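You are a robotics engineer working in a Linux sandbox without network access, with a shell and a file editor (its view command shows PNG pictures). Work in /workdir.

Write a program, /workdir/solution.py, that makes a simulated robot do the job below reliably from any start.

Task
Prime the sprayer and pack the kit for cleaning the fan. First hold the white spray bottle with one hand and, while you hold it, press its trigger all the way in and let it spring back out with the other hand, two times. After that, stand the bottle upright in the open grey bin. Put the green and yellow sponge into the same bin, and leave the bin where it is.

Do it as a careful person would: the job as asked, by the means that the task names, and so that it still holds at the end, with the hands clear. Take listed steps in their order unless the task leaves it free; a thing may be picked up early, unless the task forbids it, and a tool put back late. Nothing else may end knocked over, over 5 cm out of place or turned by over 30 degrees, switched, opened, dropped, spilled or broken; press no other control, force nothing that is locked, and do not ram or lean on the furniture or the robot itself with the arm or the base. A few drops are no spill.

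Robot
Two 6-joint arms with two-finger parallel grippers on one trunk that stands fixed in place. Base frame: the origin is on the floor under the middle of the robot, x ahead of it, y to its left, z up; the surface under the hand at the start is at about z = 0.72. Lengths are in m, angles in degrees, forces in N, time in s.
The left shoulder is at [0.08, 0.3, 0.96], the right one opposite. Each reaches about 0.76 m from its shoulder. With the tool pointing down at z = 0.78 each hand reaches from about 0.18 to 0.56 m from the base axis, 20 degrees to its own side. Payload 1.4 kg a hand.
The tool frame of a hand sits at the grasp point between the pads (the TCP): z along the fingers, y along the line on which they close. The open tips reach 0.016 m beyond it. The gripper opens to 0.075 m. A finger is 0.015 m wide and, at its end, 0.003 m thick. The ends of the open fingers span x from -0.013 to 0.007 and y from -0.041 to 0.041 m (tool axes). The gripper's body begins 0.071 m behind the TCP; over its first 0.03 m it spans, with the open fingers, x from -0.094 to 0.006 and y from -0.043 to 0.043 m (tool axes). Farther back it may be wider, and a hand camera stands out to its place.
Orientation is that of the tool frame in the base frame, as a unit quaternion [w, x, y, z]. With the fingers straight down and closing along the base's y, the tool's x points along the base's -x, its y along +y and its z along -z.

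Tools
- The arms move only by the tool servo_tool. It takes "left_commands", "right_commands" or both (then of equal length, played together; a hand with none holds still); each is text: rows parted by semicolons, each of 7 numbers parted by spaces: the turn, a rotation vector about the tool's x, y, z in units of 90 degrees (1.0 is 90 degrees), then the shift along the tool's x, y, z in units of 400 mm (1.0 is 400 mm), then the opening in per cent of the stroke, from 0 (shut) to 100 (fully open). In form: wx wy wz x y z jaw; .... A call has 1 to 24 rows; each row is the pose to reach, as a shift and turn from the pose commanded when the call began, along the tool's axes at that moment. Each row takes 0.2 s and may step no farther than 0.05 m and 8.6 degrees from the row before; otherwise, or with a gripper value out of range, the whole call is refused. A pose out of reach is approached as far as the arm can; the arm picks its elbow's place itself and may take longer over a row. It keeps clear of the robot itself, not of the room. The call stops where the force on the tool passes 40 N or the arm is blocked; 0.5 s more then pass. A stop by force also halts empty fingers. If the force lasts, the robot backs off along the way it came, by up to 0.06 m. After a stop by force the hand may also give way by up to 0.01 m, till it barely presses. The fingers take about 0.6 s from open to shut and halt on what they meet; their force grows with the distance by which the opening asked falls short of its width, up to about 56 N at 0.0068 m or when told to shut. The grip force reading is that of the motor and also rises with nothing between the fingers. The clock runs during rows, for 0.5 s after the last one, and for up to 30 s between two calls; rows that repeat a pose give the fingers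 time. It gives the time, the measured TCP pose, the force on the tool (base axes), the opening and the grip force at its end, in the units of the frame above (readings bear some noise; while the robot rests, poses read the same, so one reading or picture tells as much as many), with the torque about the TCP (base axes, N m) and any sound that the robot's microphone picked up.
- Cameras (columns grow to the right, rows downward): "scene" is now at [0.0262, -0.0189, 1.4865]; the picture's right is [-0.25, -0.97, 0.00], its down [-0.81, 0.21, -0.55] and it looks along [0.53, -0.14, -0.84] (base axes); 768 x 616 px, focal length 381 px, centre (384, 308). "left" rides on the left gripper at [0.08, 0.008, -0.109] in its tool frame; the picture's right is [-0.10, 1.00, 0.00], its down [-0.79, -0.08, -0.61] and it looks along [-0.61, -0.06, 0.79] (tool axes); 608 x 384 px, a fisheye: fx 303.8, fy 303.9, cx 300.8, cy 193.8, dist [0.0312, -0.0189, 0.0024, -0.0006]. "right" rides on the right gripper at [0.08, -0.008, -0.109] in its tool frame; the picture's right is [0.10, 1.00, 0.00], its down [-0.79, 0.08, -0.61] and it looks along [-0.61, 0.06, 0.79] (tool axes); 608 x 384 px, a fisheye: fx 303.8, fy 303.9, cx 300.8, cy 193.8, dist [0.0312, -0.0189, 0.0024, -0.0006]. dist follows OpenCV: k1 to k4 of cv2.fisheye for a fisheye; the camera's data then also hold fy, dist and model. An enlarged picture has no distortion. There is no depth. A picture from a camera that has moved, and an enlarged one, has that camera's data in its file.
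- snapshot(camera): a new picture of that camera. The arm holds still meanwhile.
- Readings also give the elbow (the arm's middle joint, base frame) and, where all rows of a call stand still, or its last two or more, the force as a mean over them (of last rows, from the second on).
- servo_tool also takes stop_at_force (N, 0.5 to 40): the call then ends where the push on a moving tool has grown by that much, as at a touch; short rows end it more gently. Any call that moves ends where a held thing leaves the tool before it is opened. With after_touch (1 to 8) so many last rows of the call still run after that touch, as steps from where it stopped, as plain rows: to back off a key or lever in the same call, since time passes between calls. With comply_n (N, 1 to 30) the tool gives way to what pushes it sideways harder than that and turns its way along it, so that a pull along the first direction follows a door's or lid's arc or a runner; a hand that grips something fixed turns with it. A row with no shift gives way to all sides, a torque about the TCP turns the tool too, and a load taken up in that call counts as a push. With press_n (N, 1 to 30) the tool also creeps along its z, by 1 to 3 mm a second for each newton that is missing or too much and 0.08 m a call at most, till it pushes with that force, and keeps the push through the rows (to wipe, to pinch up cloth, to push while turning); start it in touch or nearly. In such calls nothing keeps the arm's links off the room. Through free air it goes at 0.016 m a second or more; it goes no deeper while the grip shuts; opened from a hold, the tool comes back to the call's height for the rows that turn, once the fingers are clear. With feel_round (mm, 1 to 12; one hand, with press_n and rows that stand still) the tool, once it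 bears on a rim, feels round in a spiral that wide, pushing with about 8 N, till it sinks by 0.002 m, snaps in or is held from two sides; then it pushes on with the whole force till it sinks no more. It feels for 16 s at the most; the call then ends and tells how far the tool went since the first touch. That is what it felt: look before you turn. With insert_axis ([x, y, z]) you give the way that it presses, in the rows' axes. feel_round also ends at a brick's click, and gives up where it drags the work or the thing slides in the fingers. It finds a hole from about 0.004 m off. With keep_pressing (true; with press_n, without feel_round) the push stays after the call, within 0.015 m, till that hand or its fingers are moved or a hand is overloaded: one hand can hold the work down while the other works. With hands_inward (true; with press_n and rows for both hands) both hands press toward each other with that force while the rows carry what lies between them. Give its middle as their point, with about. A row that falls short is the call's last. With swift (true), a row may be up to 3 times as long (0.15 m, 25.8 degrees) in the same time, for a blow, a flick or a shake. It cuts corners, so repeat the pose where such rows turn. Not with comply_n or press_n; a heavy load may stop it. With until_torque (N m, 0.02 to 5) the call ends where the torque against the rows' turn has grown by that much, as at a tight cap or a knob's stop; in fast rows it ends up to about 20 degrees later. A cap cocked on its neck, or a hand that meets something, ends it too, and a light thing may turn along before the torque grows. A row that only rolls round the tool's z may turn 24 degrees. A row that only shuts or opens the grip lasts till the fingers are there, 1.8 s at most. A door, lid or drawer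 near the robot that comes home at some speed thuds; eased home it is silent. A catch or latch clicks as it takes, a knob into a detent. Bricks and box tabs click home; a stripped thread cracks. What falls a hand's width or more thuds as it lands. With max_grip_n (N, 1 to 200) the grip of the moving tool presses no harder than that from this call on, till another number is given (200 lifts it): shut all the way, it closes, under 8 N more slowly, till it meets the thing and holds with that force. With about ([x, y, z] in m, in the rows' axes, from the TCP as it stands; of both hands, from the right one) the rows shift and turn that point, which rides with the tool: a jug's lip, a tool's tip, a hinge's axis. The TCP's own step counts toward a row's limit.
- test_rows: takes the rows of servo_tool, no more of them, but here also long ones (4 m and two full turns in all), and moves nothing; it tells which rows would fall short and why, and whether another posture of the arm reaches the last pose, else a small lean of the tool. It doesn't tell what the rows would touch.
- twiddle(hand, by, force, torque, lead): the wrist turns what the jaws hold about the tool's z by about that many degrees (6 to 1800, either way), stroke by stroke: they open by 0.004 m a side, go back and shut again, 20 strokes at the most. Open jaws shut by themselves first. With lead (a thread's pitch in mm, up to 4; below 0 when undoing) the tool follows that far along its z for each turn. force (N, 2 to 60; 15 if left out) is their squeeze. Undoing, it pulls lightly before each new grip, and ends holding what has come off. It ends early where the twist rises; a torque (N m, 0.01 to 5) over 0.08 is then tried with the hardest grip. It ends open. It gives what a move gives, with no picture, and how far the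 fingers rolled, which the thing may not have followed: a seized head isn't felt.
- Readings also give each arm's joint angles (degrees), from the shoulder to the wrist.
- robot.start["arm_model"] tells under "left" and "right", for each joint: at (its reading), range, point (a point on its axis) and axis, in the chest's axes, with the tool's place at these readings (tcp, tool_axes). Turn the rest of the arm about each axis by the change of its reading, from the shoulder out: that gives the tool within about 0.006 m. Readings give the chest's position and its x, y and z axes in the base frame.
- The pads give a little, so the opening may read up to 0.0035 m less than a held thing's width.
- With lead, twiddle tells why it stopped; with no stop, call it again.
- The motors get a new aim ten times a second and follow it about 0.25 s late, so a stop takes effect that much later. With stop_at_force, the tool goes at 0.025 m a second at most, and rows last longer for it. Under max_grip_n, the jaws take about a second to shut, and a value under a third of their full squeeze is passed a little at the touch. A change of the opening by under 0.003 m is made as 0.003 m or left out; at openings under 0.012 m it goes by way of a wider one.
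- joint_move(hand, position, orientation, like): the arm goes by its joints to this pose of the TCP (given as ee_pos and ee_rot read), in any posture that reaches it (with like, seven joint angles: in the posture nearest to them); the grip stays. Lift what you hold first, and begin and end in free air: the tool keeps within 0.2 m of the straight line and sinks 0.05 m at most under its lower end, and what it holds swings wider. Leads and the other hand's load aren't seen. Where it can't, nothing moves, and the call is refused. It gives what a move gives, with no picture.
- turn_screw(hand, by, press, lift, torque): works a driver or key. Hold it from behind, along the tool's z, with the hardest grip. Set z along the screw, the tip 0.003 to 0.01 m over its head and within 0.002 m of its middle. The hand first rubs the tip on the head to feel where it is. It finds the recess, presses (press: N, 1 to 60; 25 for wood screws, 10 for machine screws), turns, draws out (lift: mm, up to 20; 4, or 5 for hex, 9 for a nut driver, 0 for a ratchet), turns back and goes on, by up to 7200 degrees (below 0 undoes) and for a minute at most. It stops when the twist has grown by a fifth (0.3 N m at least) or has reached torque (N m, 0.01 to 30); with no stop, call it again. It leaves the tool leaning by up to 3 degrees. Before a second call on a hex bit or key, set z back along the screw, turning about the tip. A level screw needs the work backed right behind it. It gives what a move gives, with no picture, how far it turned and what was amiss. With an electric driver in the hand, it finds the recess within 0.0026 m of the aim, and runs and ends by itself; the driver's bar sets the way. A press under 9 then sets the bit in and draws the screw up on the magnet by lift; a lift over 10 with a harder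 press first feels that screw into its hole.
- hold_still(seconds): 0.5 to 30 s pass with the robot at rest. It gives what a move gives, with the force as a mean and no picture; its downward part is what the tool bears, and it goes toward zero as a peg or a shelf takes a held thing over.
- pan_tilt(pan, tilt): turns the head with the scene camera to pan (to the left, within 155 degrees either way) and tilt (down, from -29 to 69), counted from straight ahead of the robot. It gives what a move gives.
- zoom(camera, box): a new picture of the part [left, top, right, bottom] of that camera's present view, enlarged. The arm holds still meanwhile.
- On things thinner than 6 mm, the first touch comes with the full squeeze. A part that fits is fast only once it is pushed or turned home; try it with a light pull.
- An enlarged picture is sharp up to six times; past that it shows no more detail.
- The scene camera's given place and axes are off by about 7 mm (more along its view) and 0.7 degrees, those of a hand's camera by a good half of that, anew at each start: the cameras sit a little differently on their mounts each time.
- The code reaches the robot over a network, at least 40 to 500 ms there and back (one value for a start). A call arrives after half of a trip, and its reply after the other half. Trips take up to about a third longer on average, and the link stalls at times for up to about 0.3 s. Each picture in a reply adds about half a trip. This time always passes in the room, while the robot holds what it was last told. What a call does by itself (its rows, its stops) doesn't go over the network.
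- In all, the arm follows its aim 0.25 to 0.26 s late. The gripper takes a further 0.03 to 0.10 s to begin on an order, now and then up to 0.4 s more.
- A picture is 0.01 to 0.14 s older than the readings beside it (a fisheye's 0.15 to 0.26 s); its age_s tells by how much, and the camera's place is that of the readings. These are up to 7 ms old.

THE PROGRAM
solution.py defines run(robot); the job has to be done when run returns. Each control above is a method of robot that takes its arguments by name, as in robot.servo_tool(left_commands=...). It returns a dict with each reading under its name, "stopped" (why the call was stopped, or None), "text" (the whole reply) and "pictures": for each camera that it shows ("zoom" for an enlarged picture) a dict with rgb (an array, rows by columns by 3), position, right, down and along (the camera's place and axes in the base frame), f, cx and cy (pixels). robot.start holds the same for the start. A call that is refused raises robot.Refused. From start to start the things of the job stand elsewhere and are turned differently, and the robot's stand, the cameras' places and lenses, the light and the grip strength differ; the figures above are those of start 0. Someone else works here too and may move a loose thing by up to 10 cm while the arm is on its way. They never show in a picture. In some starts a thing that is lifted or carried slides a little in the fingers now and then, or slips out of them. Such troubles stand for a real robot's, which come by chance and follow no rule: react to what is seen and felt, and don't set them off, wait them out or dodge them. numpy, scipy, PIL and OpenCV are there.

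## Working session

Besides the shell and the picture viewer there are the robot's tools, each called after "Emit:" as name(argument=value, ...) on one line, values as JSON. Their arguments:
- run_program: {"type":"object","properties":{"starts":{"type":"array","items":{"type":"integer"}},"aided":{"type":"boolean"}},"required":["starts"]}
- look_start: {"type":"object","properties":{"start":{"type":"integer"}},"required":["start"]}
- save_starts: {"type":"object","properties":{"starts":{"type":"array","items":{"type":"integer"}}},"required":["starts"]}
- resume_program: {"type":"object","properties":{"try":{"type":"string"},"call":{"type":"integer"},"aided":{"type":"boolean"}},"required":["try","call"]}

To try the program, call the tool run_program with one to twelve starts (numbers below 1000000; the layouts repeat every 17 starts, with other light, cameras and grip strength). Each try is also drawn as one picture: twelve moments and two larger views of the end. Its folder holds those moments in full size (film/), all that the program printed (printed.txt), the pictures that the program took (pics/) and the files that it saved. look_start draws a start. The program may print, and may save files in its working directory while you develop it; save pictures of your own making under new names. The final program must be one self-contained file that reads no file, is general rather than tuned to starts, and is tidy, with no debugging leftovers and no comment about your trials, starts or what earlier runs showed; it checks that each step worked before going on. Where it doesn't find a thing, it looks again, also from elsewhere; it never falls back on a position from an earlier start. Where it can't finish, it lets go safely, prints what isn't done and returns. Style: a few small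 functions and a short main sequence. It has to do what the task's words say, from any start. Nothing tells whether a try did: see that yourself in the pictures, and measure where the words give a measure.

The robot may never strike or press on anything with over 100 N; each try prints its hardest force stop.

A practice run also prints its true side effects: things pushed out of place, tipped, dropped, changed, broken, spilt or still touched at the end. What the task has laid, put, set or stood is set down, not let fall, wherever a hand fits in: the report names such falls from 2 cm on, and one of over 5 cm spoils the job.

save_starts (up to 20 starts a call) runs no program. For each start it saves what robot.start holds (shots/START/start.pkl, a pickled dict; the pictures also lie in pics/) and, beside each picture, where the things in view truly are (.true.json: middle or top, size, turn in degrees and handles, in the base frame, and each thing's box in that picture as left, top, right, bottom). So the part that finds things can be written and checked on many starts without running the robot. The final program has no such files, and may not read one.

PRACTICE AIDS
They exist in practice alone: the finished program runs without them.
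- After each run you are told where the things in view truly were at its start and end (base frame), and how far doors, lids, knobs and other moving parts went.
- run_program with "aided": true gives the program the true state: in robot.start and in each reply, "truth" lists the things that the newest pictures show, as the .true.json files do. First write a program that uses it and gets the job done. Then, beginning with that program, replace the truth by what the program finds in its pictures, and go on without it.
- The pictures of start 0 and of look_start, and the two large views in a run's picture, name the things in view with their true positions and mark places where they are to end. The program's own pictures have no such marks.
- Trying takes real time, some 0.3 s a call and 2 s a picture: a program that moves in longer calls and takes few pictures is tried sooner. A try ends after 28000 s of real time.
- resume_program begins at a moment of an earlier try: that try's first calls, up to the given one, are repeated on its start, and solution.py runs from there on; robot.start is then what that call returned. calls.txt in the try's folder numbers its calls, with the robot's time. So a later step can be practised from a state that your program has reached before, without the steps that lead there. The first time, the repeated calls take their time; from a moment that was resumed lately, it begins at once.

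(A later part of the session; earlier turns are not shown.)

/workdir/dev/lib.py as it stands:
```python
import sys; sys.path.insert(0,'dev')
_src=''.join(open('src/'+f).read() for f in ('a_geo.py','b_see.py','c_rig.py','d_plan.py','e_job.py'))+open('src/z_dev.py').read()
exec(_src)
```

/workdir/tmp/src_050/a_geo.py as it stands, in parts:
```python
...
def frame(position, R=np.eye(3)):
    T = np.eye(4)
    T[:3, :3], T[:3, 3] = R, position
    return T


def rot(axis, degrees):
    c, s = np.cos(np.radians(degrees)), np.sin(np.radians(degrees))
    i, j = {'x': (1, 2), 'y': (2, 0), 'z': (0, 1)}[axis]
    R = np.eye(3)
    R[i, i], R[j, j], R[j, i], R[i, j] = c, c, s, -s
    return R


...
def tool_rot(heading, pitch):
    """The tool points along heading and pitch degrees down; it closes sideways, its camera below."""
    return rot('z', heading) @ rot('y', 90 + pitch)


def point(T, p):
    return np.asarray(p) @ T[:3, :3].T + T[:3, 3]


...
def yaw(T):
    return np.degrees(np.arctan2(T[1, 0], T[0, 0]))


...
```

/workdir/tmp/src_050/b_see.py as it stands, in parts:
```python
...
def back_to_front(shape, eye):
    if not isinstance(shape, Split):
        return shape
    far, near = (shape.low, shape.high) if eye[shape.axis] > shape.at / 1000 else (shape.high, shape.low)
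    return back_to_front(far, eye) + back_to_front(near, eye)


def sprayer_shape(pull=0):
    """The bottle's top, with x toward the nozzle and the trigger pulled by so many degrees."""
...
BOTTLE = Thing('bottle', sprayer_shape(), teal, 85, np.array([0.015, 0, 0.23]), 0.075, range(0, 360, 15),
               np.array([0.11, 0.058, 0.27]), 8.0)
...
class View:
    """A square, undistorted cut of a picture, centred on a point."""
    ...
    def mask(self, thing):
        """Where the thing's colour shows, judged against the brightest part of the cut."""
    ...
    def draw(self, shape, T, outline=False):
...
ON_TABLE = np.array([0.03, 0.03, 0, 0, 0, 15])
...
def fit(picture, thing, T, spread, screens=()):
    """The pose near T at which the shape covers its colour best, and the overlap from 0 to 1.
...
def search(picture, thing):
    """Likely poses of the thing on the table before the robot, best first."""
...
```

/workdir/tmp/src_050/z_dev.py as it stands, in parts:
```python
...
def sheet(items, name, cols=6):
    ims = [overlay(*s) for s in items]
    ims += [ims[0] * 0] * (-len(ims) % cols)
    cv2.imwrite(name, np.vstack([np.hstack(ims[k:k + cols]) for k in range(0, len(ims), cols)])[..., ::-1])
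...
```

```bash
cd /workdir && cat solution.py | sed -n 760,1060p; cat dev/t40.py
```

```text
    """The right hand's best grip for the rest of the job, with the cost of taking it."""
    options = []
    for grip in grips(thing, final=True):
        cost = later = effort(rig, 'right', thing, T @ grip)
        if thing is SPONGE:
            later += 0.1 * abs(grip[2, 2])
        elif cost < np.inf:
            later = max(strain('right', pose, thing.weight) for pose in way_in(rig.places['bin'], grip))
        options.append((max(cost, later) + 0.1 * cost, cost if later < np.inf else later, grip))
    return min(options, key=lambda option: option[0])[1:]


def free_spots(rig, thing):
    """Poses on the table beside the bin where the thing has room, each with a cost for tightness and distance."""
    T = rig.places[thing.name]
    for x, y in product(np.arange(-0.11, 0.08, 0.03), np.arange(0.15, 0.46, 0.025)):
        p = point(rig.bench, [x, y, 0])
        for heading in range(-15, 91, 15):
            spot = frame(p, rot('z', heading))
            room = foot_room(thing, spot, others(rig, thing))
            if room > 0.02 and np.linalg.norm((p - first_joint('right'))[:2]) < 0.66:
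                tight = 0.03 * ramp(room, 0.05, 0.02) + 0.01 * ramp(way_room(rig, thing, T, spot), 0.02, 0)
                yield tight + 0.01 * (x < -0.1) + 0.02 * np.linalg.norm(p - T[:3, 3]), spot


def ranked(options):
    return [option[1:] for option in sorted(options, key=lambda option: option[0]) if option[0] < np.inf]


def priming_spot(rig, grip):
    """Where the right hand holds the bottle with ease and the left hand can get at its trigger."""
    options = []
    for cost, spot in free_spots(rig, BOTTLE):
        spot = lengthwise(spot, grip)
        pinch = raised(spot, HOLD_HEIGHT) @ pinch_grip(spot)
        ready = backed(pinch, STANDOFF)
        cost += effort(rig, 'right', BOTTLE, spot @ grip) + strain('left', pinch) + strain('left', ready)
        swing, *_, bend, _ = ik('left', ready)
        options.append((cost + 0.03 * (bend / 90) ** 2 + 0.03 * ramp(swing, -68, -85), spot))
    for spot, in ranked(options):
        if passable(rig, 'right', BOTTLE, rig.places['bottle'] @ grip, grip, spot):
            return spot
    raise Trouble('there is no room to prime the bottle')


def plan_relay(rig, thing, bound):
    """Hand, grip, twist and spot for bringing the thing to where the final grip costs less than the bound, or None.

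    With a twist the jaws close askew on the thing and so turn it into line with the hand.
    """
    T, plans = rig.places[thing.name], []
    spots = [(cost, final_grip(rig, thing, spot)[0], spot) for cost, spot in free_spots(rig, thing)]
    spots = [(cost + final, spun(spot, flip)) for cost, final, spot in spots for flip in (0, 180) if final < bound]
    twists, toll = ((0, 12, -12, 24, -24, 34, -34), 0.001) if thing is BOTTLE else ((0, 10, -10, 18, -18), 0.005)
    for hand, grip in product(SIDE, grips(thing, final=False)):
        first, twist = min((effort(rig, hand, thing, spun(T, a) @ grip) + toll * abs(a), a) for a in twists)
        for later, spot in spots if first < np.inf else []:
            second = effort(rig, hand, thing, spot @ grip)
            plans.append((first ** 3 + second ** 3 + later ** 3, hand, grip, twist, spot))
    for hand, grip, twist, spot in ranked(plans):
        if passable(rig, hand, thing, spun(T, twist) @ grip, grip, spot):
            return hand, grip, twist, spot


# ------------------------------------------------------------------ handling

def close_in(rig, hand, thing, T, grip):
    """Bring the open hand to a grip on the thing, looking twice on the way; gives the thing's pose as last seen."""
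    view = viewpoint(rig, hand, thing, T, grip)
    rig.come(hand, backed(T @ view, STANDOFF))
    T = sight(rig, hand, thing, T)
    rig.glide(hand, backed(T @ view, 0.06))
    T = sight(rig, hand, thing, T)
    rig.glide(hand, backed(T @ grip, 0.04))
    rig.settle(hand)
    rig.glide(hand, T @ grip)
    if thing is BOTTLE:
        rig.settle(hand)
    return T


def holds(rig, hand, thing):
    low, high = (0.018, 0.030) if thing is BOTTLE else (0.025, 0.066)
    return low < rig.width(hand) < high


def check_hold(rig, hand, thing):
    if not holds(rig, hand, thing):
        raise Trouble(f'the {hand} hand has no good hold of the {thing.name}')


def take(rig, hand, thing, grip, twist=0):
    T, askew = rig.places[thing.name], spun(np.eye(4), twist) @ grip
    rig.tried.append((hand, T @ askew))
    close_in(rig, hand, thing, T, askew)
    rig.grip(hand, 0, 200 if thing is BOTTLE else 5)
    check_hold(rig, hand, thing)
    rig.held[hand] = thing, rig.goal[hand]


def carry(rig, hand, *corners):
    """Take up the held thing's weight, if the hand does not bear it yet, and carry it through the corners."""
    thing, rig.trim[hand] = rig.held[hand][0], np.zeros(6)
    loads = list(np.arange(rig.load[hand] + 1.5, thing.weight, 1.5))
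    path = [raised(rig.goal[hand], load / 1000) for load in loads]
    path += smooth([path[-1] if path else rig.goal[hand], *corners], 0.018)
    rig.move(hand, path, loads + [thing.weight] * (len(path) - len(loads)))
    check_hold(rig, hand, thing)


def carry_to(rig, hand, spot, grip):
    """Carry the held thing low over the table till it hangs just above a spot."""
    thing, start = rig.held[hand]
    end = for_hand(rig, hand, spot) @ grip
    carry(rig, hand, *way_over(rig, hand, thing, start, end, spot))
    rig.tried.append((hand, spot @ grip))
    rig.held[hand], rig.places[thing.name] = (thing, end), spot


def lower(rig, hand, T):
    """Lower the held thing till the tool is at T and the ground takes its weight."""
    path = smooth([rig.goal[hand], T], 0.008)
    loads = [rig.load[hand]] * len(path) + list(np.linspace(rig.load[hand], 0, 7))
    rig.move(hand, path + [raised(T, -0.004)] * 7, loads)
    rig.goal[hand] = raised(T, (rig.pose(hand) - T)[2, 3])


def sponge_clings(rig, hand):
    """Draw the fingers off the sponge, and shut them above it to feel whether it has come along.

    The joints' friction shifts the hand sideways as it starts to rise, so it opens only after that.
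    """
    rig.glide(hand, raised(rig.goal[hand], 0.009))
    rig.grip(hand, 100)
    rig.glide(hand, shifted(rig.goal[hand], [-0.015, 0, 0.055]), pace=0.005)
    rig.grip(hand, 0, 5)
    return holds(rig, hand, SPONGE)


def set_down(rig, hand, T):
    thing = rig.held[hand][0]
    for _ in range(3):
        lower(rig, hand, T if thing is BOTTLE else raised(T, -0.003))
        if thing is BOTTLE or not sponge_clings(rig, hand):
            break
    del rig.held[hand]
    rig.grip(hand, 100)


def put_back(rig, hand):
    """Return a thing that is still held to the last free spot, clear of the bin's walls."""
    thing, rest = rig.held[hand]
    rig.load[hand] = min(rig.load[hand], thing.weight)
    here = rig.goal[hand]
    if np.linalg.norm((here - rest)[:2, 3]) > 0.03:
        height = 0.16 if distance(BIN, rig.places['bin'], [*here[:2, 3], TABLE]) < 0.06 else CARRY_HEIGHT
        carry(rig, hand, raised(here, (rest - here)[2, 3] + height), raised(rest, height), raised(rest, HOLD_HEIGHT))
    set_down(rig, hand, rest)


def let_go(rig):
    """Set down what is still held, and bring the open hands home."""
    for hand in SIDE:
        if hand in rig.held and holds(rig, hand, rig.held[hand][0]):
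            with suppress(Trouble):
                put_back(rig, hand)
        rig.held.pop(hand, None)
        if steps(rig.goal[hand], home(hand), 0.01, 3) > 1 or rig.jaw[hand] < 100:
            rig.move(hand, [rig.goal[hand]] * 4, np.linspace(rig.load[hand], 0, 4))
            rig.grip(hand, 100)
            rig.leave(hand, 0.06)


# ------------------------------------------------------------------ the job

PRESSES, ROUNDS = 2, 20


def relay(rig, thing, hand, grip, twist, spot):
    """Move the thing to where the right hand can take it."""
    take(rig, hand, thing, grip, twist)
    carry_to(rig, hand, spot, grip)
    set_down(rig, hand, rig.held[hand][1])
    rig.relays.append(thing.name)
    rig.leave(hand, STANDOFF if thing is BOTTLE else 0.05)


def press_trigger(rig, T):
    """Pinch the trigger against the collar till it stops, then let it spring out."""
    width = 1
    for _ in range(4):
        try:
            rig.grip('left', 0, 28)
        except Trouble:
            continue
        if abs(rig.width('left') - width) < 0.001:
            break
        width = rig.width('left')
    pressed = 0.034 < width < 0.06 and not trigger_seen_off(rig, T, FULL_PULL)
    rig.grip('left', 100)
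    check_hold(rig, 'right', BOTTLE)
    if not pressed:
        raise Trouble('the trigger did not go all the way in')
    rig.presses += 1
    if trigger_seen_off(rig, T, 0):
        raise Trouble('the trigger did not spring back')


def prime(rig, grip):
    carry_to(rig, 'right', priming_spot(rig, grip), grip)
    T = rig.pose('right') @ np.linalg.inv(grip)
    T = close_in(rig, 'left', BOTTLE, T, pinch_grip(T))
    while rig.presses < PRESSES:
        press_trigger(rig, T)
    rig.leave('left', STANDOFF)
    check_bin(rig)


def stow_bottle(rig, grip):
    beside, over, above = way_in(for_hand(rig, 'right', rig.places['bin']), grip)
    rest = rig.held['right'][1]
    if in_bin(rig, BOTTLE) is None:
        low = [raised(T, (rest - T)[2, 3] + 0.065) for T in (rest, between(rest, beside, 0.7))]
        carry(rig, 'right', *(in_reach('right', T, BOTTLE.weight, 4) for T in low), beside, over, above)
    else:
        carry(rig, 'right', raised(rest, HOLD_HEIGHT), above)
    set_down(rig, 'right', raised(above, -HOLD_HEIGHT))
    rig.leave('right', STANDOFF)


def stow_sponge(rig, grip):
    end = lengthwise(for_hand(rig, 'right', sponge_berth(rig)), grip) @ grip
    over = shifted(end, [-0.045, 0, 0.16])
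    here = rig.goal['right']
    high = in_reach('right', raised(here, (over - here)[2, 3]), 0, 6)
    carry(rig, 'right', high, in_reach('right', over, 0, 4), raised(end, 0.07))
    rig.settle('right')
    set_down(rig, 'right', raised(end, 0.006))
    rig.leave('right', STANDOFF)


def advance(rig, thing):
    """Bring the thing into the right hand's easy reach, or from there into the bin."""
    cost, grip = final_grip(rig, thing, rig.places[thing.name])
    bearable = (0.07 if thing is BOTTLE else 0.018) + 0.015 * rig.relays.count(thing.name)
    awkward = cost > bearable and in_bin(rig, thing) is None
    plan = awkward and plan_relay(rig, thing, 0.75 * cost)
    if plan:
        return relay(rig, thing, *plan)
    if cost == np.inf:
        raise Trouble(f'no hand can take the {thing.name} where it is')
    take(rig, 'right', thing, grip)
    if rig.presses < PRESSES:
        prime(rig, grip)
    (stow_bottle if thing is BOTTLE else stow_sponge)(rig, grip)


def next_thing(rig):
    """What is still to be packed, by a fresh look; the bottle has to leave room for the sponge."""
    survey(rig, BOTTLE)
    place = in_bin(rig, BOTTLE)
    if place is None or rig.presses < PRESSES:
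        return BOTTLE
    if 'sponge' not in rig.places:
        survey(rig, BOTTLE, SPONGE)
    if in_bin(rig, SPONGE) is None:
        return SPONGE if place[0] > 0.025 else BOTTLE


def report(rig, why):
    undone = ['the sprayer is not primed'] * (rig.presses < PRESSES)
    undone += [f'the {thing.name} is not seen in the bin' for thing in (BOTTLE, SPONGE)
               if not {'bin', thing.name} <= set(rig.places) or in_bin(rig, thing) is None]
    print(f'Not done: {", ".join(undone)} (last trouble: {why}).')


def run(robot):
    rig, why = Rig(robot), None
    with suppress(Trouble):
        for hand in SIDE:
            rig.leave(hand)
            rig.hand_picture(hand)
    for _ in range(ROUNDS):
        try:
            let_go(rig)
            thing = next_thing(rig)
            if thing is None:
                return print('Done: the sprayer is primed and stands in the bin with the sponge.')
            advance(rig, thing)
            rig.tried.clear()
        except Trouble as trouble:
            why = trouble
    with suppress(Trouble):
        let_go(rig)
    report(rig, why)
exec(open('/workdir/dev/lib.py').read())
import glob, json
from PIL import Image
from multiprocessing import Pool
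cv2.setNumThreads(1)
def load(p):
    d = json.load(open(p[:-4] + '.json')); d['rgb'] = np.array(Image.open(p).convert('RGB')); return d
def fallen_shape(side):
    T = frame([0, 0, 0.02], tool_rot(0, 0) @ rot('z', 90 * side))
    return [(point(T, corners), share) for corners, share in back_to_front(sprayer_shape(), np.zeros(3))]
FALLEN = [BOTTLE._replace(shape=fallen_shape(side), centre=np.array([0.23, 0.015 * side, 0.02])) for side in (1, -1)]
def one(pair):
    scene, close = map(load, pair); out = []
    for m in (BOTTLE, *FALLEN):
        best = (0, np.eye(4))
        for g in search(scene, m)[:1]:
            T, o = fit(close, m, g, ON_TABLE); best = (o, T)
        out.append(best)
    return pair[0], out
if __name__ == '__main__':
    pairs = []
    for pat in sys.argv[1:]:
        for d in sorted(glob.glob('runs/' + pat)):
            fs = sorted(glob.glob(d + '/pics/*.png'))
            for a, b in zip(fs, fs[1:]):
                if a.endswith('scene.png') and b.endswith('zoom.png'): pairs.append((a, b))
    t = time.time()
    with Pool(2) as P: R = P.map(one, pairs)
    print(len(R), 'pairs', time.time() - t)
    pickle.dump(R, open('tmp/fallen.pkl', 'wb'))
    for p, o in sorted(R, key=lambda r: r[1][0][0] - max(r[1][1][0], r[1][2][0]))[:34]:
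        k = 1 + (o[2][0] > o[1][0])
        print(p[5:], ['%.2f' % x[0] for x in o], o[k][1][:2, 3], '%.0f' % yaw(o[k][1]))
```

```bash
cd /workdir && ls runs | tail -22; ls runs/050_start118/pics | head -80; cat runs/050_start118/calls.txt | sed -n 1,60p | cut -c1-160; cat dev/lib.py; cat src/z_dev.py
```

```text
050_start113
050_start114
050_start115
050_start116
050_start117
050_start118
050_start119
050_start120
050_start121
051_start118
052_start118
053_start118
054_start118
055_start118
056_start118
057_start118
058_start118
059_start118
060_start118
061_start118
062_start118
063_start120
000_left.json
000_left.png
000_right.json
000_right.png
000_scene.json
000_scene.png
003_left.json
003_left.png
006_right.json
006_right.png
008_scene.json
008_scene.png
009_zoom.json
009_zoom.png
010_zoom.json
010_zoom.png
011_zoom.json
011_zoom.png
014_left.json
014_left.png
016_left.json
016_left.png
031_scene.json
031_scene.png
032_zoom.json
032_zoom.png
033_zoom.json
033_zoom.png
034_zoom.json
034_zoom.png
036_scene.json
036_scene.png
037_zoom.json
037_zoom.png
039_right.json
039_right.png
042_right.json
042_right.png
055_scene.json
055_scene.png
056_zoom.json
056_zoom.png
057_zoom.json
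057_zoom.png
058_zoom.json
058_zoom.png
061_right.json
061_right.png
067_scene.json
067_scene.png
068_zoom.json
068_zoom.png
069_zoom.json
069_zoom.png
070_zoom.json
070_zoom.png
074_right.json
074_right.png
080_scene.json
080_scene.png
081_zoom.json
081_zoom.png
082_zoom.json
082_zoom.png
083_zoom.json
083_zoom.png
086_right.json
086_right.png
092_scene.json
092_scene.png
093_zoom.json
093_zoom.png
094_zoom.json
094_zoom.png
095_zoom.json
095_zoom.png
099_right.json
099_right.png
105_scene.json
105_scene.png
1 5.0 s servo_tool
2 5.1 s snapshot
3 10.1 s servo_tool
4 10.2 s snapshot
5 11.6 s pan_tilt
6 11.7 s snapshot
7 11.9 s zoom
8 12.1 s zoom
9 12.5 s zoom
10 23.8 s servo_tool
11 23.9 s snapshot
12 25.8 s servo_tool
13 25.9 s snapshot
14 28.9 s servo_tool
15 30.5 s servo_tool
16 31.5 s servo_tool
17 33.3 s servo_tool
18 38.7 s servo_tool
19 40.3 s servo_tool
20 43.5 s servo_tool
21 44.8 s servo_tool
22 50.2 s servo_tool
23 51.6 s servo_tool
24 51.7 s snapshot
25 51.9 s zoom
26 52.1 s zoom
27 52.4 s zoom
28 53.9 s pan_tilt
29 53.9 s snapshot
30 54.1 s zoom
31 58.2 s servo_tool
32 58.3 s snapshot
33 60.2 s servo_tool
34 60.2 s snapshot
35 63.8 s servo_tool
36 65.4 s servo_tool
37 66.4 s servo_tool
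38 68.2 s servo_tool
39 73.7 s servo_tool
40 75.1 s servo_tool
41 76.9 s servo_tool
42 81.3 s servo_tool
43 82.7 s pan_tilt
44 82.7 s snapshot
45 83.0 s zoom
46 83.2 s zoom
47 83.6 s zoom
48 89.1 s servo_tool
49 89.2 s snapshot
50 90.7 s servo_tool
51 92.0 s servo_tool
52 97.5 s servo_tool
53 98.2 s servo_tool
54 98.3 s snapshot
55 98.5 s zoom
56 98.7 s zoom
57 99.1 s zoom
58 104.6 s servo_tool
59 105.4 s servo_tool
60 105.5 s snapshot
import sys; sys.path.insert(0,'dev')
_src=''.join(open('src/'+f).read() for f in ('a_geo.py','b_see.py','c_rig.py','d_plan.py','e_job.py'))+open('src/z_dev.py').read()
exec(_src)

import pickle, time
np.set_printoptions(precision=3, suppress=True, linewidth=170)
SHOWN, LOG, TRUTH, NOTES, LOOKS = [], [], {}, [], []
NAMES = {'bottle': 'spray bottle', 'bin': 'parts bin', 'sponge': 'sponge'}
def note(*a):
    NOTES.append(' '.join(str(x) for x in ('%5.1f' % (LOG[-1]['time_s'] if LOG else 0),) + a))
def record(rig, hand):
    LOG.append(dict({k: v for k, v in rig.state.items() if k not in ('pictures',)}, hand=hand, aim=rig.aim[hand], goal=rig.goal[hand], load=rig.load[hand], trim=rig.trim[hand]))
def truth(rig, reply):
    TRUTH.clear(); TRUTH.update({t['name']: t for t in reply.get('truth', [])})
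def true_pose(thing, truth=TRUTH):
    t = truth.get(NAMES.get(thing.name))
    if not t: return None
    if thing is BOTTLE:
        R = rot('z', t['yaw'] + 180)
        return frame(np.array(t['centre']) - R @ [0.0055, 0, 0.135], R)
    if thing is BIN: return frame(np.r_[t['centre'][:2], .72], rot('z', t['yaw'] + 90))
    c = np.array(t['corners'])[:, :2]
    e = max([c[1] - c[0], c[2] - c[1]], key=np.linalg.norm)
    return frame(np.array(t['centre']) - [0, 0, 0.016], rot('z', np.degrees(np.arctan2(e[1], e[0]))))
def versus(thing, T):
    t = true_pose(thing)
    if t is None: return ''
    e = wrap(yaw(T) - yaw(t))
    if thing is SPONGE: e = (e + 90) % 180 - 90
    return 'vs truth %s %.0f' % (((point(T, thing.centre) - point(t, thing.centre)) * 1000).round(), e)
def show(rig, hand, tag):
    g, p = rig.goal[hand], rig.pose(hand)
    note(tag, hand, p[:3, 3], 'err', ((p - g)[:3, 3] * 1000).round(0), 'lead %.0f' % (1000 * np.linalg.norm((rig.aim[hand] - p)[:3, 3])), 'w', rig.state[hand + '_width'], rig.state[hand + '_grasp_force'])
def tell(rig, hand, thing):
    if 'truth' not in rig.robot.start: return
    rig.picture(hand)
    if NAMES[thing.name] not in TRUTH: rig.picture('scene')
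    t = TRUTH.get(NAMES[thing.name])
    if t: note('      truth', thing.name, t['centre'], t.get('foot_top_z', t.get('top_z')), 'tilt', t.get('tilt'), 'yaw %.0f' % yaw(true_pose(thing)), 'trig', TRUTH.get('spray bottle trigger', {}).get('now'))
def overlay(view, drawn, seen, score):
    im = cv2.resize(np.clip(255 * (view.rgb / 255) ** 0.7, 0, 255).astype(np.uint8), (240, 240), interpolation=cv2.INTER_CUBIC)
    for m, c in ((seen, (255, 255, 0)), (drawn, (255, 0, 0))):
        m = (cv2.resize(m, (240, 240)) > 0.55).astype(np.uint8)
        im[(m - cv2.erode(m, np.ones((3, 3)))) > 0] = c
    cv2.putText(im, '%.2f' % score, (2, 14), 0, 0.5, (255, 255, 255), 1)
    return im
def sheet(items, name, cols=6):
    ims = [overlay(*s) for s in items]
    ims += [ims[0] * 0] * (-len(ims) % cols)
    cv2.imwrite(name, np.vstack([np.hstack(ims[k:k + cols]) for k in range(0, len(ims), cols)])[..., ::-1])
_run = run
def run(robot):
    try:
        _run(robot)
    finally:
        open('notes.txt', 'w').write('\n'.join(NOTES) + '\n')
        pickle.dump(LOG, open('log.pkl', 'wb'))
        pickle.dump(LOOKS, open('looks.pkl', 'wb'))
        if SHOWN: sheet(SHOWN, 'fits.png')
```

```bash
cd /workdir && python - <<'E'
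from PIL import Image
d='runs/050_start118/pics/'
fs=['055_scene.png','056_zoom.png','057_zoom.png','061_right.png']
ims=[Image.open(d+f).convert('RGB') for f in fs]
print([i.size for i in ims])
W=Image.new('RGB',(1500,1200))
W.paste(ims[0],(0,0)); W.paste(ims[1].resize((600,600)),(780,0)); W.paste(ims[2].resize((580,580)),(780,610)); W.paste(ims[3],(0,640))
W.save('tmp/fall_a.png')
E
```

```text
[(768, 616), (768, 616), (768, 616), (608, 384)]
```

View /workdir/tmp/fall_a.png

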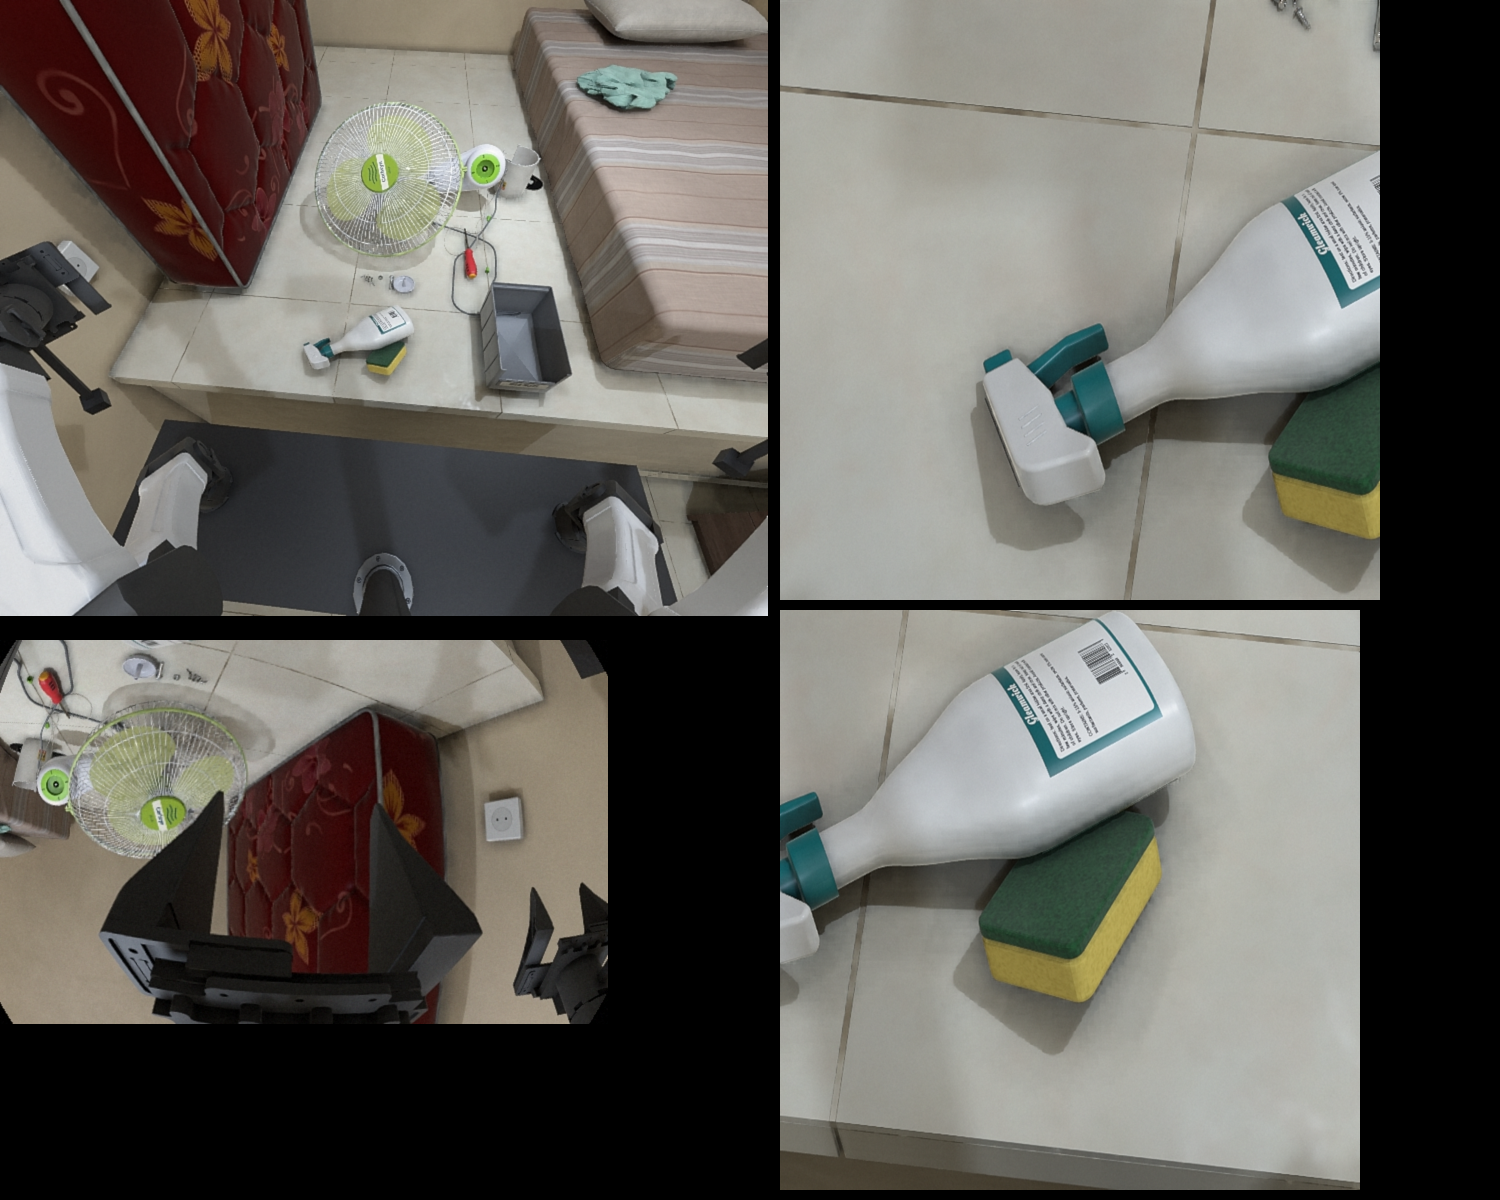

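```bash
cd /workdir && for r in 053 059 060 061; do ls runs/${r}_start118/pics | tail -6 | tr '\n' ' '; echo; tail -3 runs/${r}_start118/calls.txt; done
cat > dev/t41.py <<'E'
exec(open('/workdir/dev/lib.py').read())
import glob, json
from PIL import Image
def load(p):
    d = json.load(open(p[:-4] + '.json')); d['rgb'] = np.array(Image.open(p).convert('RGB')); return d
def fallen_shape(side):
    T = frame([0, 0, 0.027], tool_rot(0, 0) @ rot('z', 90 * side))
    return [(point(T, corners), share) for corners, share in back_to_front(sprayer_shape(), np.array([0, -side * 0.5, 0.23]))]
FALLEN = [BOTTLE._replace(shape=fallen_shape(side), centre=np.array([0.23, 0.015 * side, 0.027])) for side in (1, -1)]
scene, close = load('runs/050_start118/pics/055_scene.png'), load('runs/050_start118/pics/056_zoom.png')
items = []
for m in (BOTTLE, *FALLEN):
    for g in search(scene, m)[:2]:
        for spread in (ON_TABLE, np.array([0.03, 0.03, 0, 25, 0, 15])):
            T, o = fit(close, m, g, spread)
            print(g[:3, 3], '%.0f' % yaw(g), T[:3, 3], '%.0f' % yaw(T), o)
            v = View(close, point(T, m.centre), m.radius, 120)
            items.append((v, v.draw(m.shape, T), v.mask(m), o))
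sheet(items, 'tmp/fall_b.png', 4)
E
python dev/t41.py
```

```text
218_right.json 218_right.png 219_scene.json 219_scene.png 222_scene.json 222_scene.png 
196 275.3 s servo_tool
197 277.9 s hold_still
198 277.9 s snapshot
060_scene.json 060_scene.png 061_scene.json 061_scene.png 063_scene.json 063_scene.png 
50 73.6 s snapshot
51 76.3 s hold_still
52 76.3 s snapshot
060_scene.json 060_scene.png 061_scene.json 061_scene.png 063_scene.json 063_scene.png 
50 74.1 s snapshot
51 76.7 s hold_still
52 76.8 s snapshot
060_scene.json 060_scene.png 061_scene.json 061_scene.png 063_scene.json 063_scene.png 
50 74.4 s snapshot
51 77.0 s hold_still
52 77.0 s snapshot
[0.336 0.146 0.72 ] -165 [0.333 0.155 0.72 ] -154 0.5660268
[0.336 0.146 0.72 ] -165 [0.338 0.14  0.721] -144 0.5798034
[0.324 0.023 0.72 ] 165 [0.331 0.041 0.72 ] -173 0.050093863
[0.324 0.023 0.72 ] 165 [0.354 0.019 0.721] 165 0.04608015
[0.547 0.339 0.72 ] -135 [0.554 0.334 0.72 ] -137 0.46531144
[0.547 0.339 0.72 ] -135 [0.553 0.335 0.72 ] -137 0.4618519
[0.582 0.295 0.72 ] -150 [0.601 0.258 0.72 ] -161 0.46817544
[0.582 0.295 0.72 ] -150 [0.586 0.287 0.723] -151 0.4685623
```

View /workdir/tmp/fall_b.png

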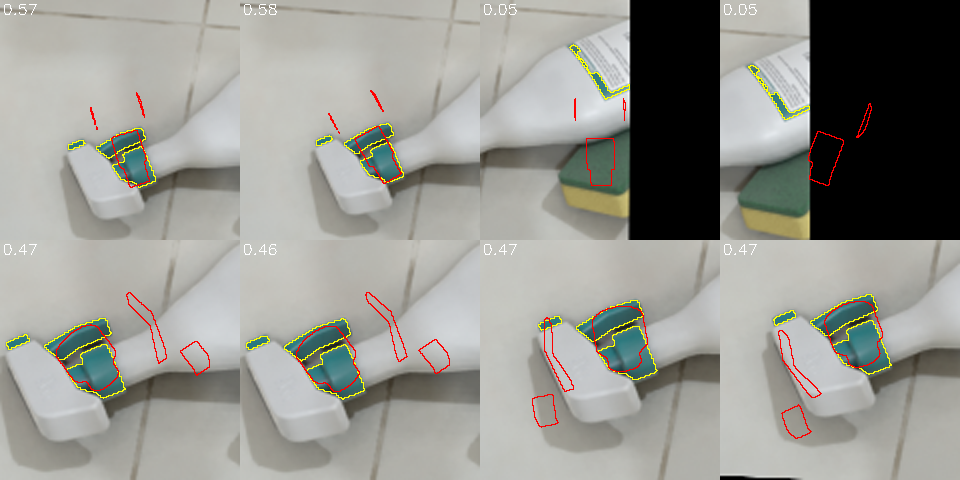

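Emit:
run_program(starts=[122,123,124,125,126,127,128,129,130,131,132,133])

```text
start 122: the program ran to its end; ended at 176 s after 92 calls; force stops 0; side effects: none; picture: runs/064_start122/film.png
truly, at the start (base frame, m): spray bottle middle [0.57, 0.006, 0.855], turned -83.0 degrees; spray bottle trigger middle [0.565, 0.043, 0.945], turned to -0.0 degrees (shut 0.0, open 20.0); parts bin middle [0.549, -0.34, 0.784], turned -90.0 degrees; sponge middle [0.471, -0.113, 0.736]; speed knob middle [0.726, -0.05, 0.737], turned -50.0 degrees
truly, at the end (base frame, m): spray bottle middle [0.593, -0.348, 0.859], turned -179.0 degrees; spray bottle trigger middle [0.629, -0.348, 0.949], turned to -0.0 degrees (shut 0.0, open 20.0); parts bin middle [0.551, -0.341, 0.782], turned -90.0 degrees; sponge middle [0.489, -0.341, 0.74]
truly, parts that move: spray bottle trigger turns from 0 (shut) to 20 (open) degrees: -0 at the start, -0 to 20 on the way, -0 at the end; fan rotor turns from 0 (shut) to 360 (open) degrees: 0 at the start, 0 to 0 on the way, 0 at the end
Done: the sprayer is primed and stands in the bin with the sponge.

start 123: the program ran to its end; ended at 179 s after 93 calls; force stops 0; side effects: none; picture: runs/064_start123/film.png
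truly, at the start (base frame, m): spray bottle middle [0.463, 0.221, 0.855], turned 86.0 degrees; spray bottle trigger middle [0.46, 0.184, 0.945], turned to -0.0 degrees (shut 0.0, open 20.0); parts bin middle [0.449, -0.24, 0.784], turned -90.0 degrees; sponge middle [0.361, 0.074, 0.736]; swing cord toggle middle [0.711, -0.2, 0.725], turned -98.0 degrees; cross-head screwdriver middle [0.775, -0.144, 0.733], turned 93.0 degrees; mains cord middle [0.75, -0.179, 0.732]; pivot nut middle [0.65, 0.121, 0.723], turned -70.0 degrees; pivot bolt middle [0.633, 0.089, 0.725], turned -93.0 degrees; speed knob middle [0.626, 0.05, 0.737], turned -50.0 degrees
truly, at the end (base frame, m): spray bottle middle [0.478, -0.221, 0.859], turned -5.0 degrees; spray bottle trigger middle [0.441, -0.218, 0.949], turned to -0.0 degrees (shut 0.0, open 20.0); parts bin middle [0.443, -0.237, 0.782], turned -91.0 degrees; sponge middle [0.38, -0.226, 0.745]
truly, parts that move: spray bottle trigger turns from 0 (shut) to 20 (open) degrees: -0 at the start, -0 to 20 on the way, -0 at the end; fan rotor turns from 0 (shut) to 360 (open) degrees: 0 at the start, 0 to 0 on the way, 0 at the end
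Done: the sprayer is primed and stands in the bin with the sponge.

start 124: the program ran to its end; ended at 223 s after 117 calls; force stops 0; side effects: none; picture: runs/064_start124/film.png
truly, at the start (base frame, m): spray bottle middle [0.567, 0.289, 0.855], turned 27.0 degrees; spray bottle trigger middle [0.534, 0.272, 0.945], turned to -0.0 degrees (shut 0.0, open 20.0); parts bin middle [0.599, -0.19, 0.784], turned -90.0 degrees; sponge middle [0.502, 0.03, 0.736]
truly, at the end (base frame, m): spray bottle middle [0.632, -0.201, 0.859], turned 1.0 degrees; spray bottle trigger middle [0.595, -0.203, 0.95], turned to -0.0 degrees (shut 0.0, open 20.0); parts bin middle [0.6, -0.19, 0.783], turned -90.0 degrees; sponge middle [0.535, -0.189, 0.747]
truly, parts that move: spray bottle trigger turns from 0 (shut) to 20 (open) degrees: -0 at the start, -0 to 20 on the way, -0 at the end; fan rotor turns from 0 (shut) to 360 (open) degrees: 0 at the start, 0 to 0 on the way, 0 at the end
Done: the sprayer is primed and stands in the bin with the sponge.

start 125: the program ran to its end; ended at 204 s after 92 calls; force stops 0; side effects: none; picture: runs/064_start125/film.png
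truly, at the start (base frame, m): spray bottle middle [0.323, 0.23, 0.855], turned 14.0 degrees; spray bottle trigger middle [0.287, 0.221, 0.945], turned to -0.0 degrees (shut 0.0, open 20.0); parts bin middle [0.449, -0.24, 0.784], turned -90.0 degrees; sponge middle [0.459, 0.088, 0.736]; pivot nut middle [0.65, 0.121, 0.723], turned -70.0 degrees; pivot bolt middle [0.633, 0.089, 0.725], turned -93.0 degrees; swing cord toggle middle [0.711, -0.2, 0.725], turned -98.0 degrees; speed knob middle [0.626, 0.05, 0.737], turned -50.0 degrees; cross-head screwdriver middle [0.775, -0.144, 0.733], turned 93.0 degrees; mains cord middle [0.75, -0.179, 0.732]
truly, at the end (base frame, m): spray bottle middle [0.49, -0.248, 0.859], turned -1.0 degrees; spray bottle trigger middle [0.453, -0.248, 0.949], turned to -0.0 degrees (shut 0.0, open 20.0); parts bin middle [0.45, -0.242, 0.782], turned -89.0 degrees; sponge middle [0.39, -0.249, 0.74]
truly, parts that move: spray bottle trigger turns from 0 (shut) to 20 (open) degrees: -0 at the start, -0 to 20 on the way, -0 at the end; fan rotor turns from 0 (shut) to 360 (open) degrees: 0 at the start, 0 to 0 on the way, 0 at the end
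Done: the sprayer is primed and stands in the bin with the sponge.

start 126: the program ran to its end; ended at 217 s after 114 calls; force stops 0; side effects: none; picture: runs/064_start126/film.png
truly, at the start (base frame, m): spray bottle middle [0.547, 0.263, 0.855], turned 46.0 degrees; spray bottle trigger middle [0.522, 0.237, 0.945], turned to -0.0 degrees (shut 0.0, open 20.0); parts bin middle [0.549, -0.14, 0.784], turned -90.0 degrees; sponge middle [0.545, 0.121, 0.736]; pivot bolt middle [0.733, 0.189, 0.725], turned -93.0 degrees; speed knob middle [0.726, 0.15, 0.737], turned -50.0 degrees; pivot nut middle [0.75, 0.221, 0.723], turned -70.0 degrees
truly, at the end (base frame, m): spray bottle middle [0.585, -0.155, 0.859], turned 3.0 degrees; spray bottle trigger middle [0.548, -0.157, 0.949], turned to -0.0 degrees (shut 0.0, open 20.0); parts bin middle [0.549, -0.144, 0.782], turned -89.0 degrees; sponge middle [0.487, -0.152, 0.74]
truly, parts that move: spray bottle trigger turns from 0 (shut) to 20 (open) degrees: -0 at the start, -0 to 20 on the way, -0 at the end; fan rotor turns from 0 (shut) to 360 (open) degrees: 0 at the start, 0 to 0 on the way, 0 at the end
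Done: the sprayer is primed and stands in the bin with the sponge.

start 127: the program ran to its end; ended at 298 s after 142 calls; force stops 0; side effects: none; picture: runs/064_start127/film.png
truly, at the start (base frame, m): spray bottle middle [0.511, 0.343, 0.855], turned 68.0 degrees; spray bottle trigger middle [0.497, 0.309, 0.945], turned to -0.0 degrees (shut 0.0, open 20.0); parts bin middle [0.449, -0.19, 0.784], turned -90.0 degrees; sponge middle [0.352, 0.034, 0.736]; swing cord toggle middle [0.711, -0.15, 0.725], turned -98.0 degrees; pivot bolt middle [0.633, 0.139, 0.725], turned -93.0 degrees; pivot nut middle [0.65, 0.171, 0.723], turned -70.0 degrees; speed knob middle [0.626, 0.1, 0.737], turned -50.0 degrees; cross-head screwdriver middle [0.775, -0.094, 0.733], turned 93.0 degrees; mains cord middle [0.75, -0.129, 0.732]
truly, at the end (base frame, m): spray bottle middle [0.487, -0.201, 0.859], turned 0.0 degrees; spray bottle trigger middle [0.451, -0.201, 0.949], turned to -0.0 degrees (shut 0.0, open 20.0); parts bin middle [0.449, -0.191, 0.782], turned -89.0 degrees; sponge middle [0.389, -0.201, 0.74]
truly, parts that move: spray bottle trigger turns from 0 (shut) to 20 (open) degrees: -0 at the start, -0 to 20 on the way, -0 at the end; fan rotor turns from 0 (shut) to 360 (open) degrees: 0 at the start, 0 to 0 on the way, 0 at the end
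Done: the sprayer is primed and stands in the bin with the sponge.

start 128: the program ran to its end; ended at 279 s after 120 calls; force stops 0; side effects: none; picture: runs/064_start128/film.png
truly, at the start (base frame, m): spray bottle middle [0.382, 0.317, 0.855], turned -71.0 degrees; spray bottle trigger middle [0.37, 0.352, 0.945], turned to -0.0 degrees (shut 0.0, open 20.0); parts bin middle [0.449, -0.14, 0.784], turned -90.0 degrees; sponge middle [0.37, 0.018, 0.736]; pivot nut middle [0.65, 0.221, 0.723], turned -70.0 degrees; pivot bolt middle [0.633, 0.189, 0.725], turned -93.0 degrees; speed knob middle [0.626, 0.15, 0.737], turned -50.0 degrees; front guard middle [0.843, 0.229, 0.93], turned 18.0 degrees; fan rotor middle [0.865, 0.228, 0.899], turned to 0.0 degrees (shut 0.0, open 360.0); cross-head screwdriver middle [0.775, -0.044, 0.733], turned 93.0 degrees
truly, at the end (base frame, m): spray bottle middle [0.485, -0.148, 0.859], turned 2.0 degrees; spray bottle trigger middle [0.448, -0.15, 0.95], turned to -0.0 degrees (shut 0.0, open 20.0); parts bin middle [0.45, -0.14, 0.783], turned -90.0 degrees; sponge middle [0.387, -0.145, 0.741]
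truly, parts that move: spray bottle trigger turns from 0 (shut) to 20 (open) degrees: -0 at the start, -0 to 20 on the way, -0 at the end; fan rotor turns from 0 (shut) to 360 (open) degrees: 0 at the start, 0 to 0 on the way, 0 at the end
Done: the sprayer is primed and stands in the bin with the sponge.

start 129: the program ran to its end; ended at 248 s after 115 calls; force stops 0; side effects: none; picture: runs/064_start129/film.png
truly, at the start (base frame, m): spray bottle middle [0.49, 0.332, 0.855], turned 47.0 degrees; spray bottle trigger middle [0.465, 0.305, 0.945], turned to -0.0 degrees (shut 0.0, open 20.0); parts bin middle [0.549, -0.19, 0.784], turned -90.0 degrees; sponge middle [0.491, 0.002, 0.736]
truly, at the end (base frame, m): spray bottle middle [0.59, -0.205, 0.859], turned 1.0 degrees; spray bottle trigger middle [0.554, -0.206, 0.949], turned to -0.0 degrees (shut 0.0, open 20.0); parts bin middle [0.55, -0.193, 0.782], turned -88.0 degrees; sponge middle [0.49, -0.208, 0.74]
truly, parts that move: spray bottle trigger turns from 0 (shut) to 20 (open) degrees: -0 at the start, -0 to 20 on the way, -0 at the end; fan rotor turns from 0 (shut) to 360 (open) degrees: 0 at the start, 0 to 0 on the way, 0 at the end
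Done: the sprayer is primed and stands in the bin with the sponge.

start 130: the program ran to its end; ended at 202 s after 91 calls; force stops 0; side effects: none; picture: runs/064_start130/film.png
truly, at the start (base frame, m): spray bottle middle [0.59, 0.284, 0.855], turned 135.0 degrees; spray bottle trigger middle [0.616, 0.259, 0.945], turned to -0.0 degrees (shut 0.0, open 20.0); parts bin middle [0.499, -0.24, 0.784], turned -90.0 degrees; sponge middle [0.457, -0.015, 0.736]; pivot nut middle [0.7, 0.121, 0.723], turned -70.0 degrees; pivot bolt middle [0.683, 0.089, 0.725], turned -93.0 degrees; speed knob middle [0.676, 0.05, 0.737], turned -50.0 degrees; swing cord toggle middle [0.761, -0.2, 0.725], turned -98.0 degrees; cross-head screwdriver middle [0.825, -0.144, 0.733], turned 93.0 degrees; mains cord middle [0.8, -0.179, 0.732]
truly, at the end (base frame, m): spray bottle middle [0.542, -0.232, 0.861], turned 180.0 degrees; spray bottle trigger middle [0.575, -0.234, 0.952], turned to -0.0 degrees (shut 0.0, open 20.0); parts bin middle [0.5, -0.24, 0.783], turned -90.0 degrees; sponge middle [0.443, -0.244, 0.741]
truly, parts that move: spray bottle trigger turns from 0 (shut) to 20 (open) degrees: -0 at the start, -0 to 20 on the way, -0 at the end; fan rotor turns from 0 (shut) to 360 (open) degrees: 0 at the start, 0 to 0 on the way, 0 at the end
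Done: the sprayer is primed and stands in the bin with the sponge.

start 131: the program ran to its end; ended at 281 s after 118 calls; force stops 0; side effects: none; picture: runs/064_start131/film.png
truly, at the start (base frame, m): spray bottle middle [0.489, 0.132, 0.855], turned -107.0 degrees; spray bottle trigger middle [0.499, 0.168, 0.945], turned to -0.0 degrees (shut 0.0, open 20.0); parts bin middle [0.499, -0.24, 0.784], turned -90.0 degrees; sponge middle [0.42, -0.036, 0.736]; pivot nut middle [0.7, 0.121, 0.723], turned -70.0 degrees; pivot bolt middle [0.683, 0.089, 0.725], turned -93.0 degrees; speed knob middle [0.676, 0.05, 0.737], turned -50.0 degrees; cross-head screwdriver middle [0.825, -0.144, 0.733], turned 93.0 degrees; mains cord middle [0.8, -0.179, 0.732]
truly, at the end (base frame, m): spray bottle middle [0.542, -0.26, 0.859], turned 0.0 degrees; spray bottle trigger middle [0.505, -0.26, 0.949], turned to -0.0 degrees (shut 0.0, open 20.0); parts bin middle [0.501, -0.241, 0.782], turned -90.0 degrees; sponge middle [0.443, -0.252, 0.74]
truly, parts that move: spray bottle trigger turns from 0 (shut) to 20 (open) degrees: -0 at the start, -0 to 20 on the way, -0 at the end; fan rotor turns from 0 (shut) to 360 (open) degrees: 0 at the start, 0 to 0 on the way, 0 at the end
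Done: the sprayer is primed and stands in the bin with the sponge.

start 132: the program ran to its end; ended at 244 s after 115 calls; force stops 0; side effects: none; picture: runs/064_start132/film.png
truly, at the start (base frame, m): spray bottle middle [0.412, 0.256, 0.855], turned 132.0 degrees; spray bottle trigger middle [0.436, 0.229, 0.945], turned to -0.0 degrees (shut 0.0, open 20.0); parts bin middle [0.449, -0.29, 0.784], turned -90.0 degrees; sponge middle [0.334, -0.118, 0.736]; pivot nut middle [0.65, 0.071, 0.723], turned -70.0 degrees; pivot bolt middle [0.633, 0.039, 0.725], turned -93.0 degrees; speed knob middle [0.626, 0.0, 0.737], turned -50.0 degrees; cross-head screwdriver middle [0.775, -0.194, 0.733], turned 93.0 degrees; mains cord middle [0.75, -0.229, 0.732]; front guard middle [0.843, 0.079, 0.93], turned 18.0 degrees; fan rotor middle [0.865, 0.078, 0.899], turned to 0.0 degrees (shut 0.0, open 360.0)
truly, at the end (base frame, m): spray bottle middle [0.489, -0.291, 0.861], turned 4.0 degrees; spray bottle trigger middle [0.452, -0.297, 0.952], turned to -0.0 degrees (shut 0.0, open 20.0); parts bin middle [0.45, -0.288, 0.785], turned -88.0 degrees; sponge middle [0.386, -0.289, 0.743]
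truly, parts that move: spray bottle trigger turns from 0 (shut) to 20 (open) degrees: -0 at the start, -0 to 20 on the way, -0 at the end; fan rotor turns from 0 (shut) to 360 (open) degrees: 0 at the start, 0 to 0 on the way, 0 at the end
Done: the sprayer is primed and stands in the bin with the sponge.

start 133: the program ran to its end; ended at 312 s after 139 calls; force stops 0; side effects: none; picture: runs/064_start133/film.png
truly, at the start (base frame, m): spray bottle middle [0.464, 0.108, 0.855], turned 46.0 degrees; spray bottle trigger middle [0.439, 0.082, 0.945], turned to -0.0 degrees (shut 0.0, open 20.0); parts bin middle [0.449, -0.24, 0.784], turned -90.0 degrees; sponge middle [0.318, -0.081, 0.736]; pivot nut middle [0.65, 0.121, 0.723], turned -70.0 degrees; pivot bolt middle [0.633, 0.089, 0.725], turned -93.0 degrees; speed knob middle [0.626, 0.05, 0.737], turned -50.0 degrees; cross-head screwdriver middle [0.775, -0.144, 0.733], turned 93.0 degrees; mains cord middle [0.75, -0.179, 0.732]
truly, at the end (base frame, m): spray bottle middle [0.492, -0.241, 0.859], turned 2.0 degrees; spray bottle trigger middle [0.456, -0.242, 0.949], turned to -0.0 degrees (shut 0.0, open 20.0); parts bin middle [0.451, -0.241, 0.782], turned -89.0 degrees; sponge middle [0.394, -0.245, 0.74]
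truly, parts that move: spray bottle trigger turns from 0 (shut) to 20 (open) degrees: -0 at the start, -0 to 20 on the way, -0 at the end; fan rotor turns from 0 (shut) to 360 (open) degrees: 0 at the start, 0 to 0 on the way, 0 at the end
Done: the sprayer is primed and stands in the bin with the sponge.
```

```bash
cd /workdir && cat dev/t38.py; python dev/t38.py 064; ls runs/064_start123/film; ls runs/064_start123
```

```text
"""Per unaided run: the stretches between head surveys, as durations of the calls after the last hand picture."""
import glob, sys, re
for d in sorted(glob.glob(f'runs/{sys.argv[1]}_*'), key=lambda s: int(s.split('start')[1])):
    C = [(float(l.split()[1]), l.split()[3]) for l in open(d + '/calls.txt') if l[0].isdigit()]
    segs, cur = [], []
    for k, (t, n) in enumerate(C):
        scene = n == 'snapshot' and k + 1 < len(C) and C[k + 1][1] == 'zoom'
        if scene:
            segs.append(cur); cur = []
        elif n != 'zoom':
            cur.append((n, t - C[k - 1][0] if k else t))
    out = []
    for s in segs[1:]:
        snaps = [k for k, (n, _) in enumerate(s) if n == 'snapshot']
        tail = s[snaps[1] + 1:] if len(snaps) > 1 else s
        out.append('%dp:%ds/%dc' % (len(snaps), sum(x for _, x in tail), len(tail)))
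    print(d[5:], ' '.join(out))
064_start122 2p:21s/9c 8p:49s/26c 0p:17s/5c 2p:41s/16c
064_start123 2p:24s/10c 8p:48s/26c 0p:18s/5c 2p:42s/16c
064_start124 2p:20s/9c 8p:46s/27c 0p:18s/5c 2p:40s/14c 2p:41s/16c
064_start125 2p:26s/10c 8p:56s/27c 0p:19s/5c 2p:44s/14c
064_start126 2p:23s/10c 8p:47s/26c 0p:20s/6c 2p:35s/13c 2p:41s/15c
064_start127 1p:17s/5c 2p:16s/8c 2p:22s/9c 8p:54s/29c 0p:19s/5c 2p:42s/14c 2p:40s/14c
064_start128 1p:18s/5c 2p:23s/8c 8p:54s/25c 0p:19s/5c 2p:40s/14c 2p:44s/14c
064_start129 2p:22s/8c 8p:54s/27c 0p:19s/5c 2p:39s/13c 2p:45s/16c
064_start130 2p:26s/9c 8p:57s/26c 0p:19s/5c 2p:44s/15c
064_start131 2p:26s/10c 8p:61s/29c 0p:19s/5c 2p:43s/14c 2p:45s/15c
064_start132 2p:25s/10c 8p:48s/26c 0p:17s/5c 2p:39s/14c 2p:41s/15c
064_start133 2p:23s/9c 1p:16s/6c 2p:21s/9c 8p:57s/26c 0p:19s/5c 2p:41s/13c 2p:43s/14c
00_0s.png
01_12s.png
02_31s.png
03_50s.png
04_57s.png
05_78s.png
06_88s.png
07_107s.png
08_125s.png
09_142s.png
10_159s.png
11_179s.png
calls.txt
film
film.png
pics
printed.txt
solution.py
```

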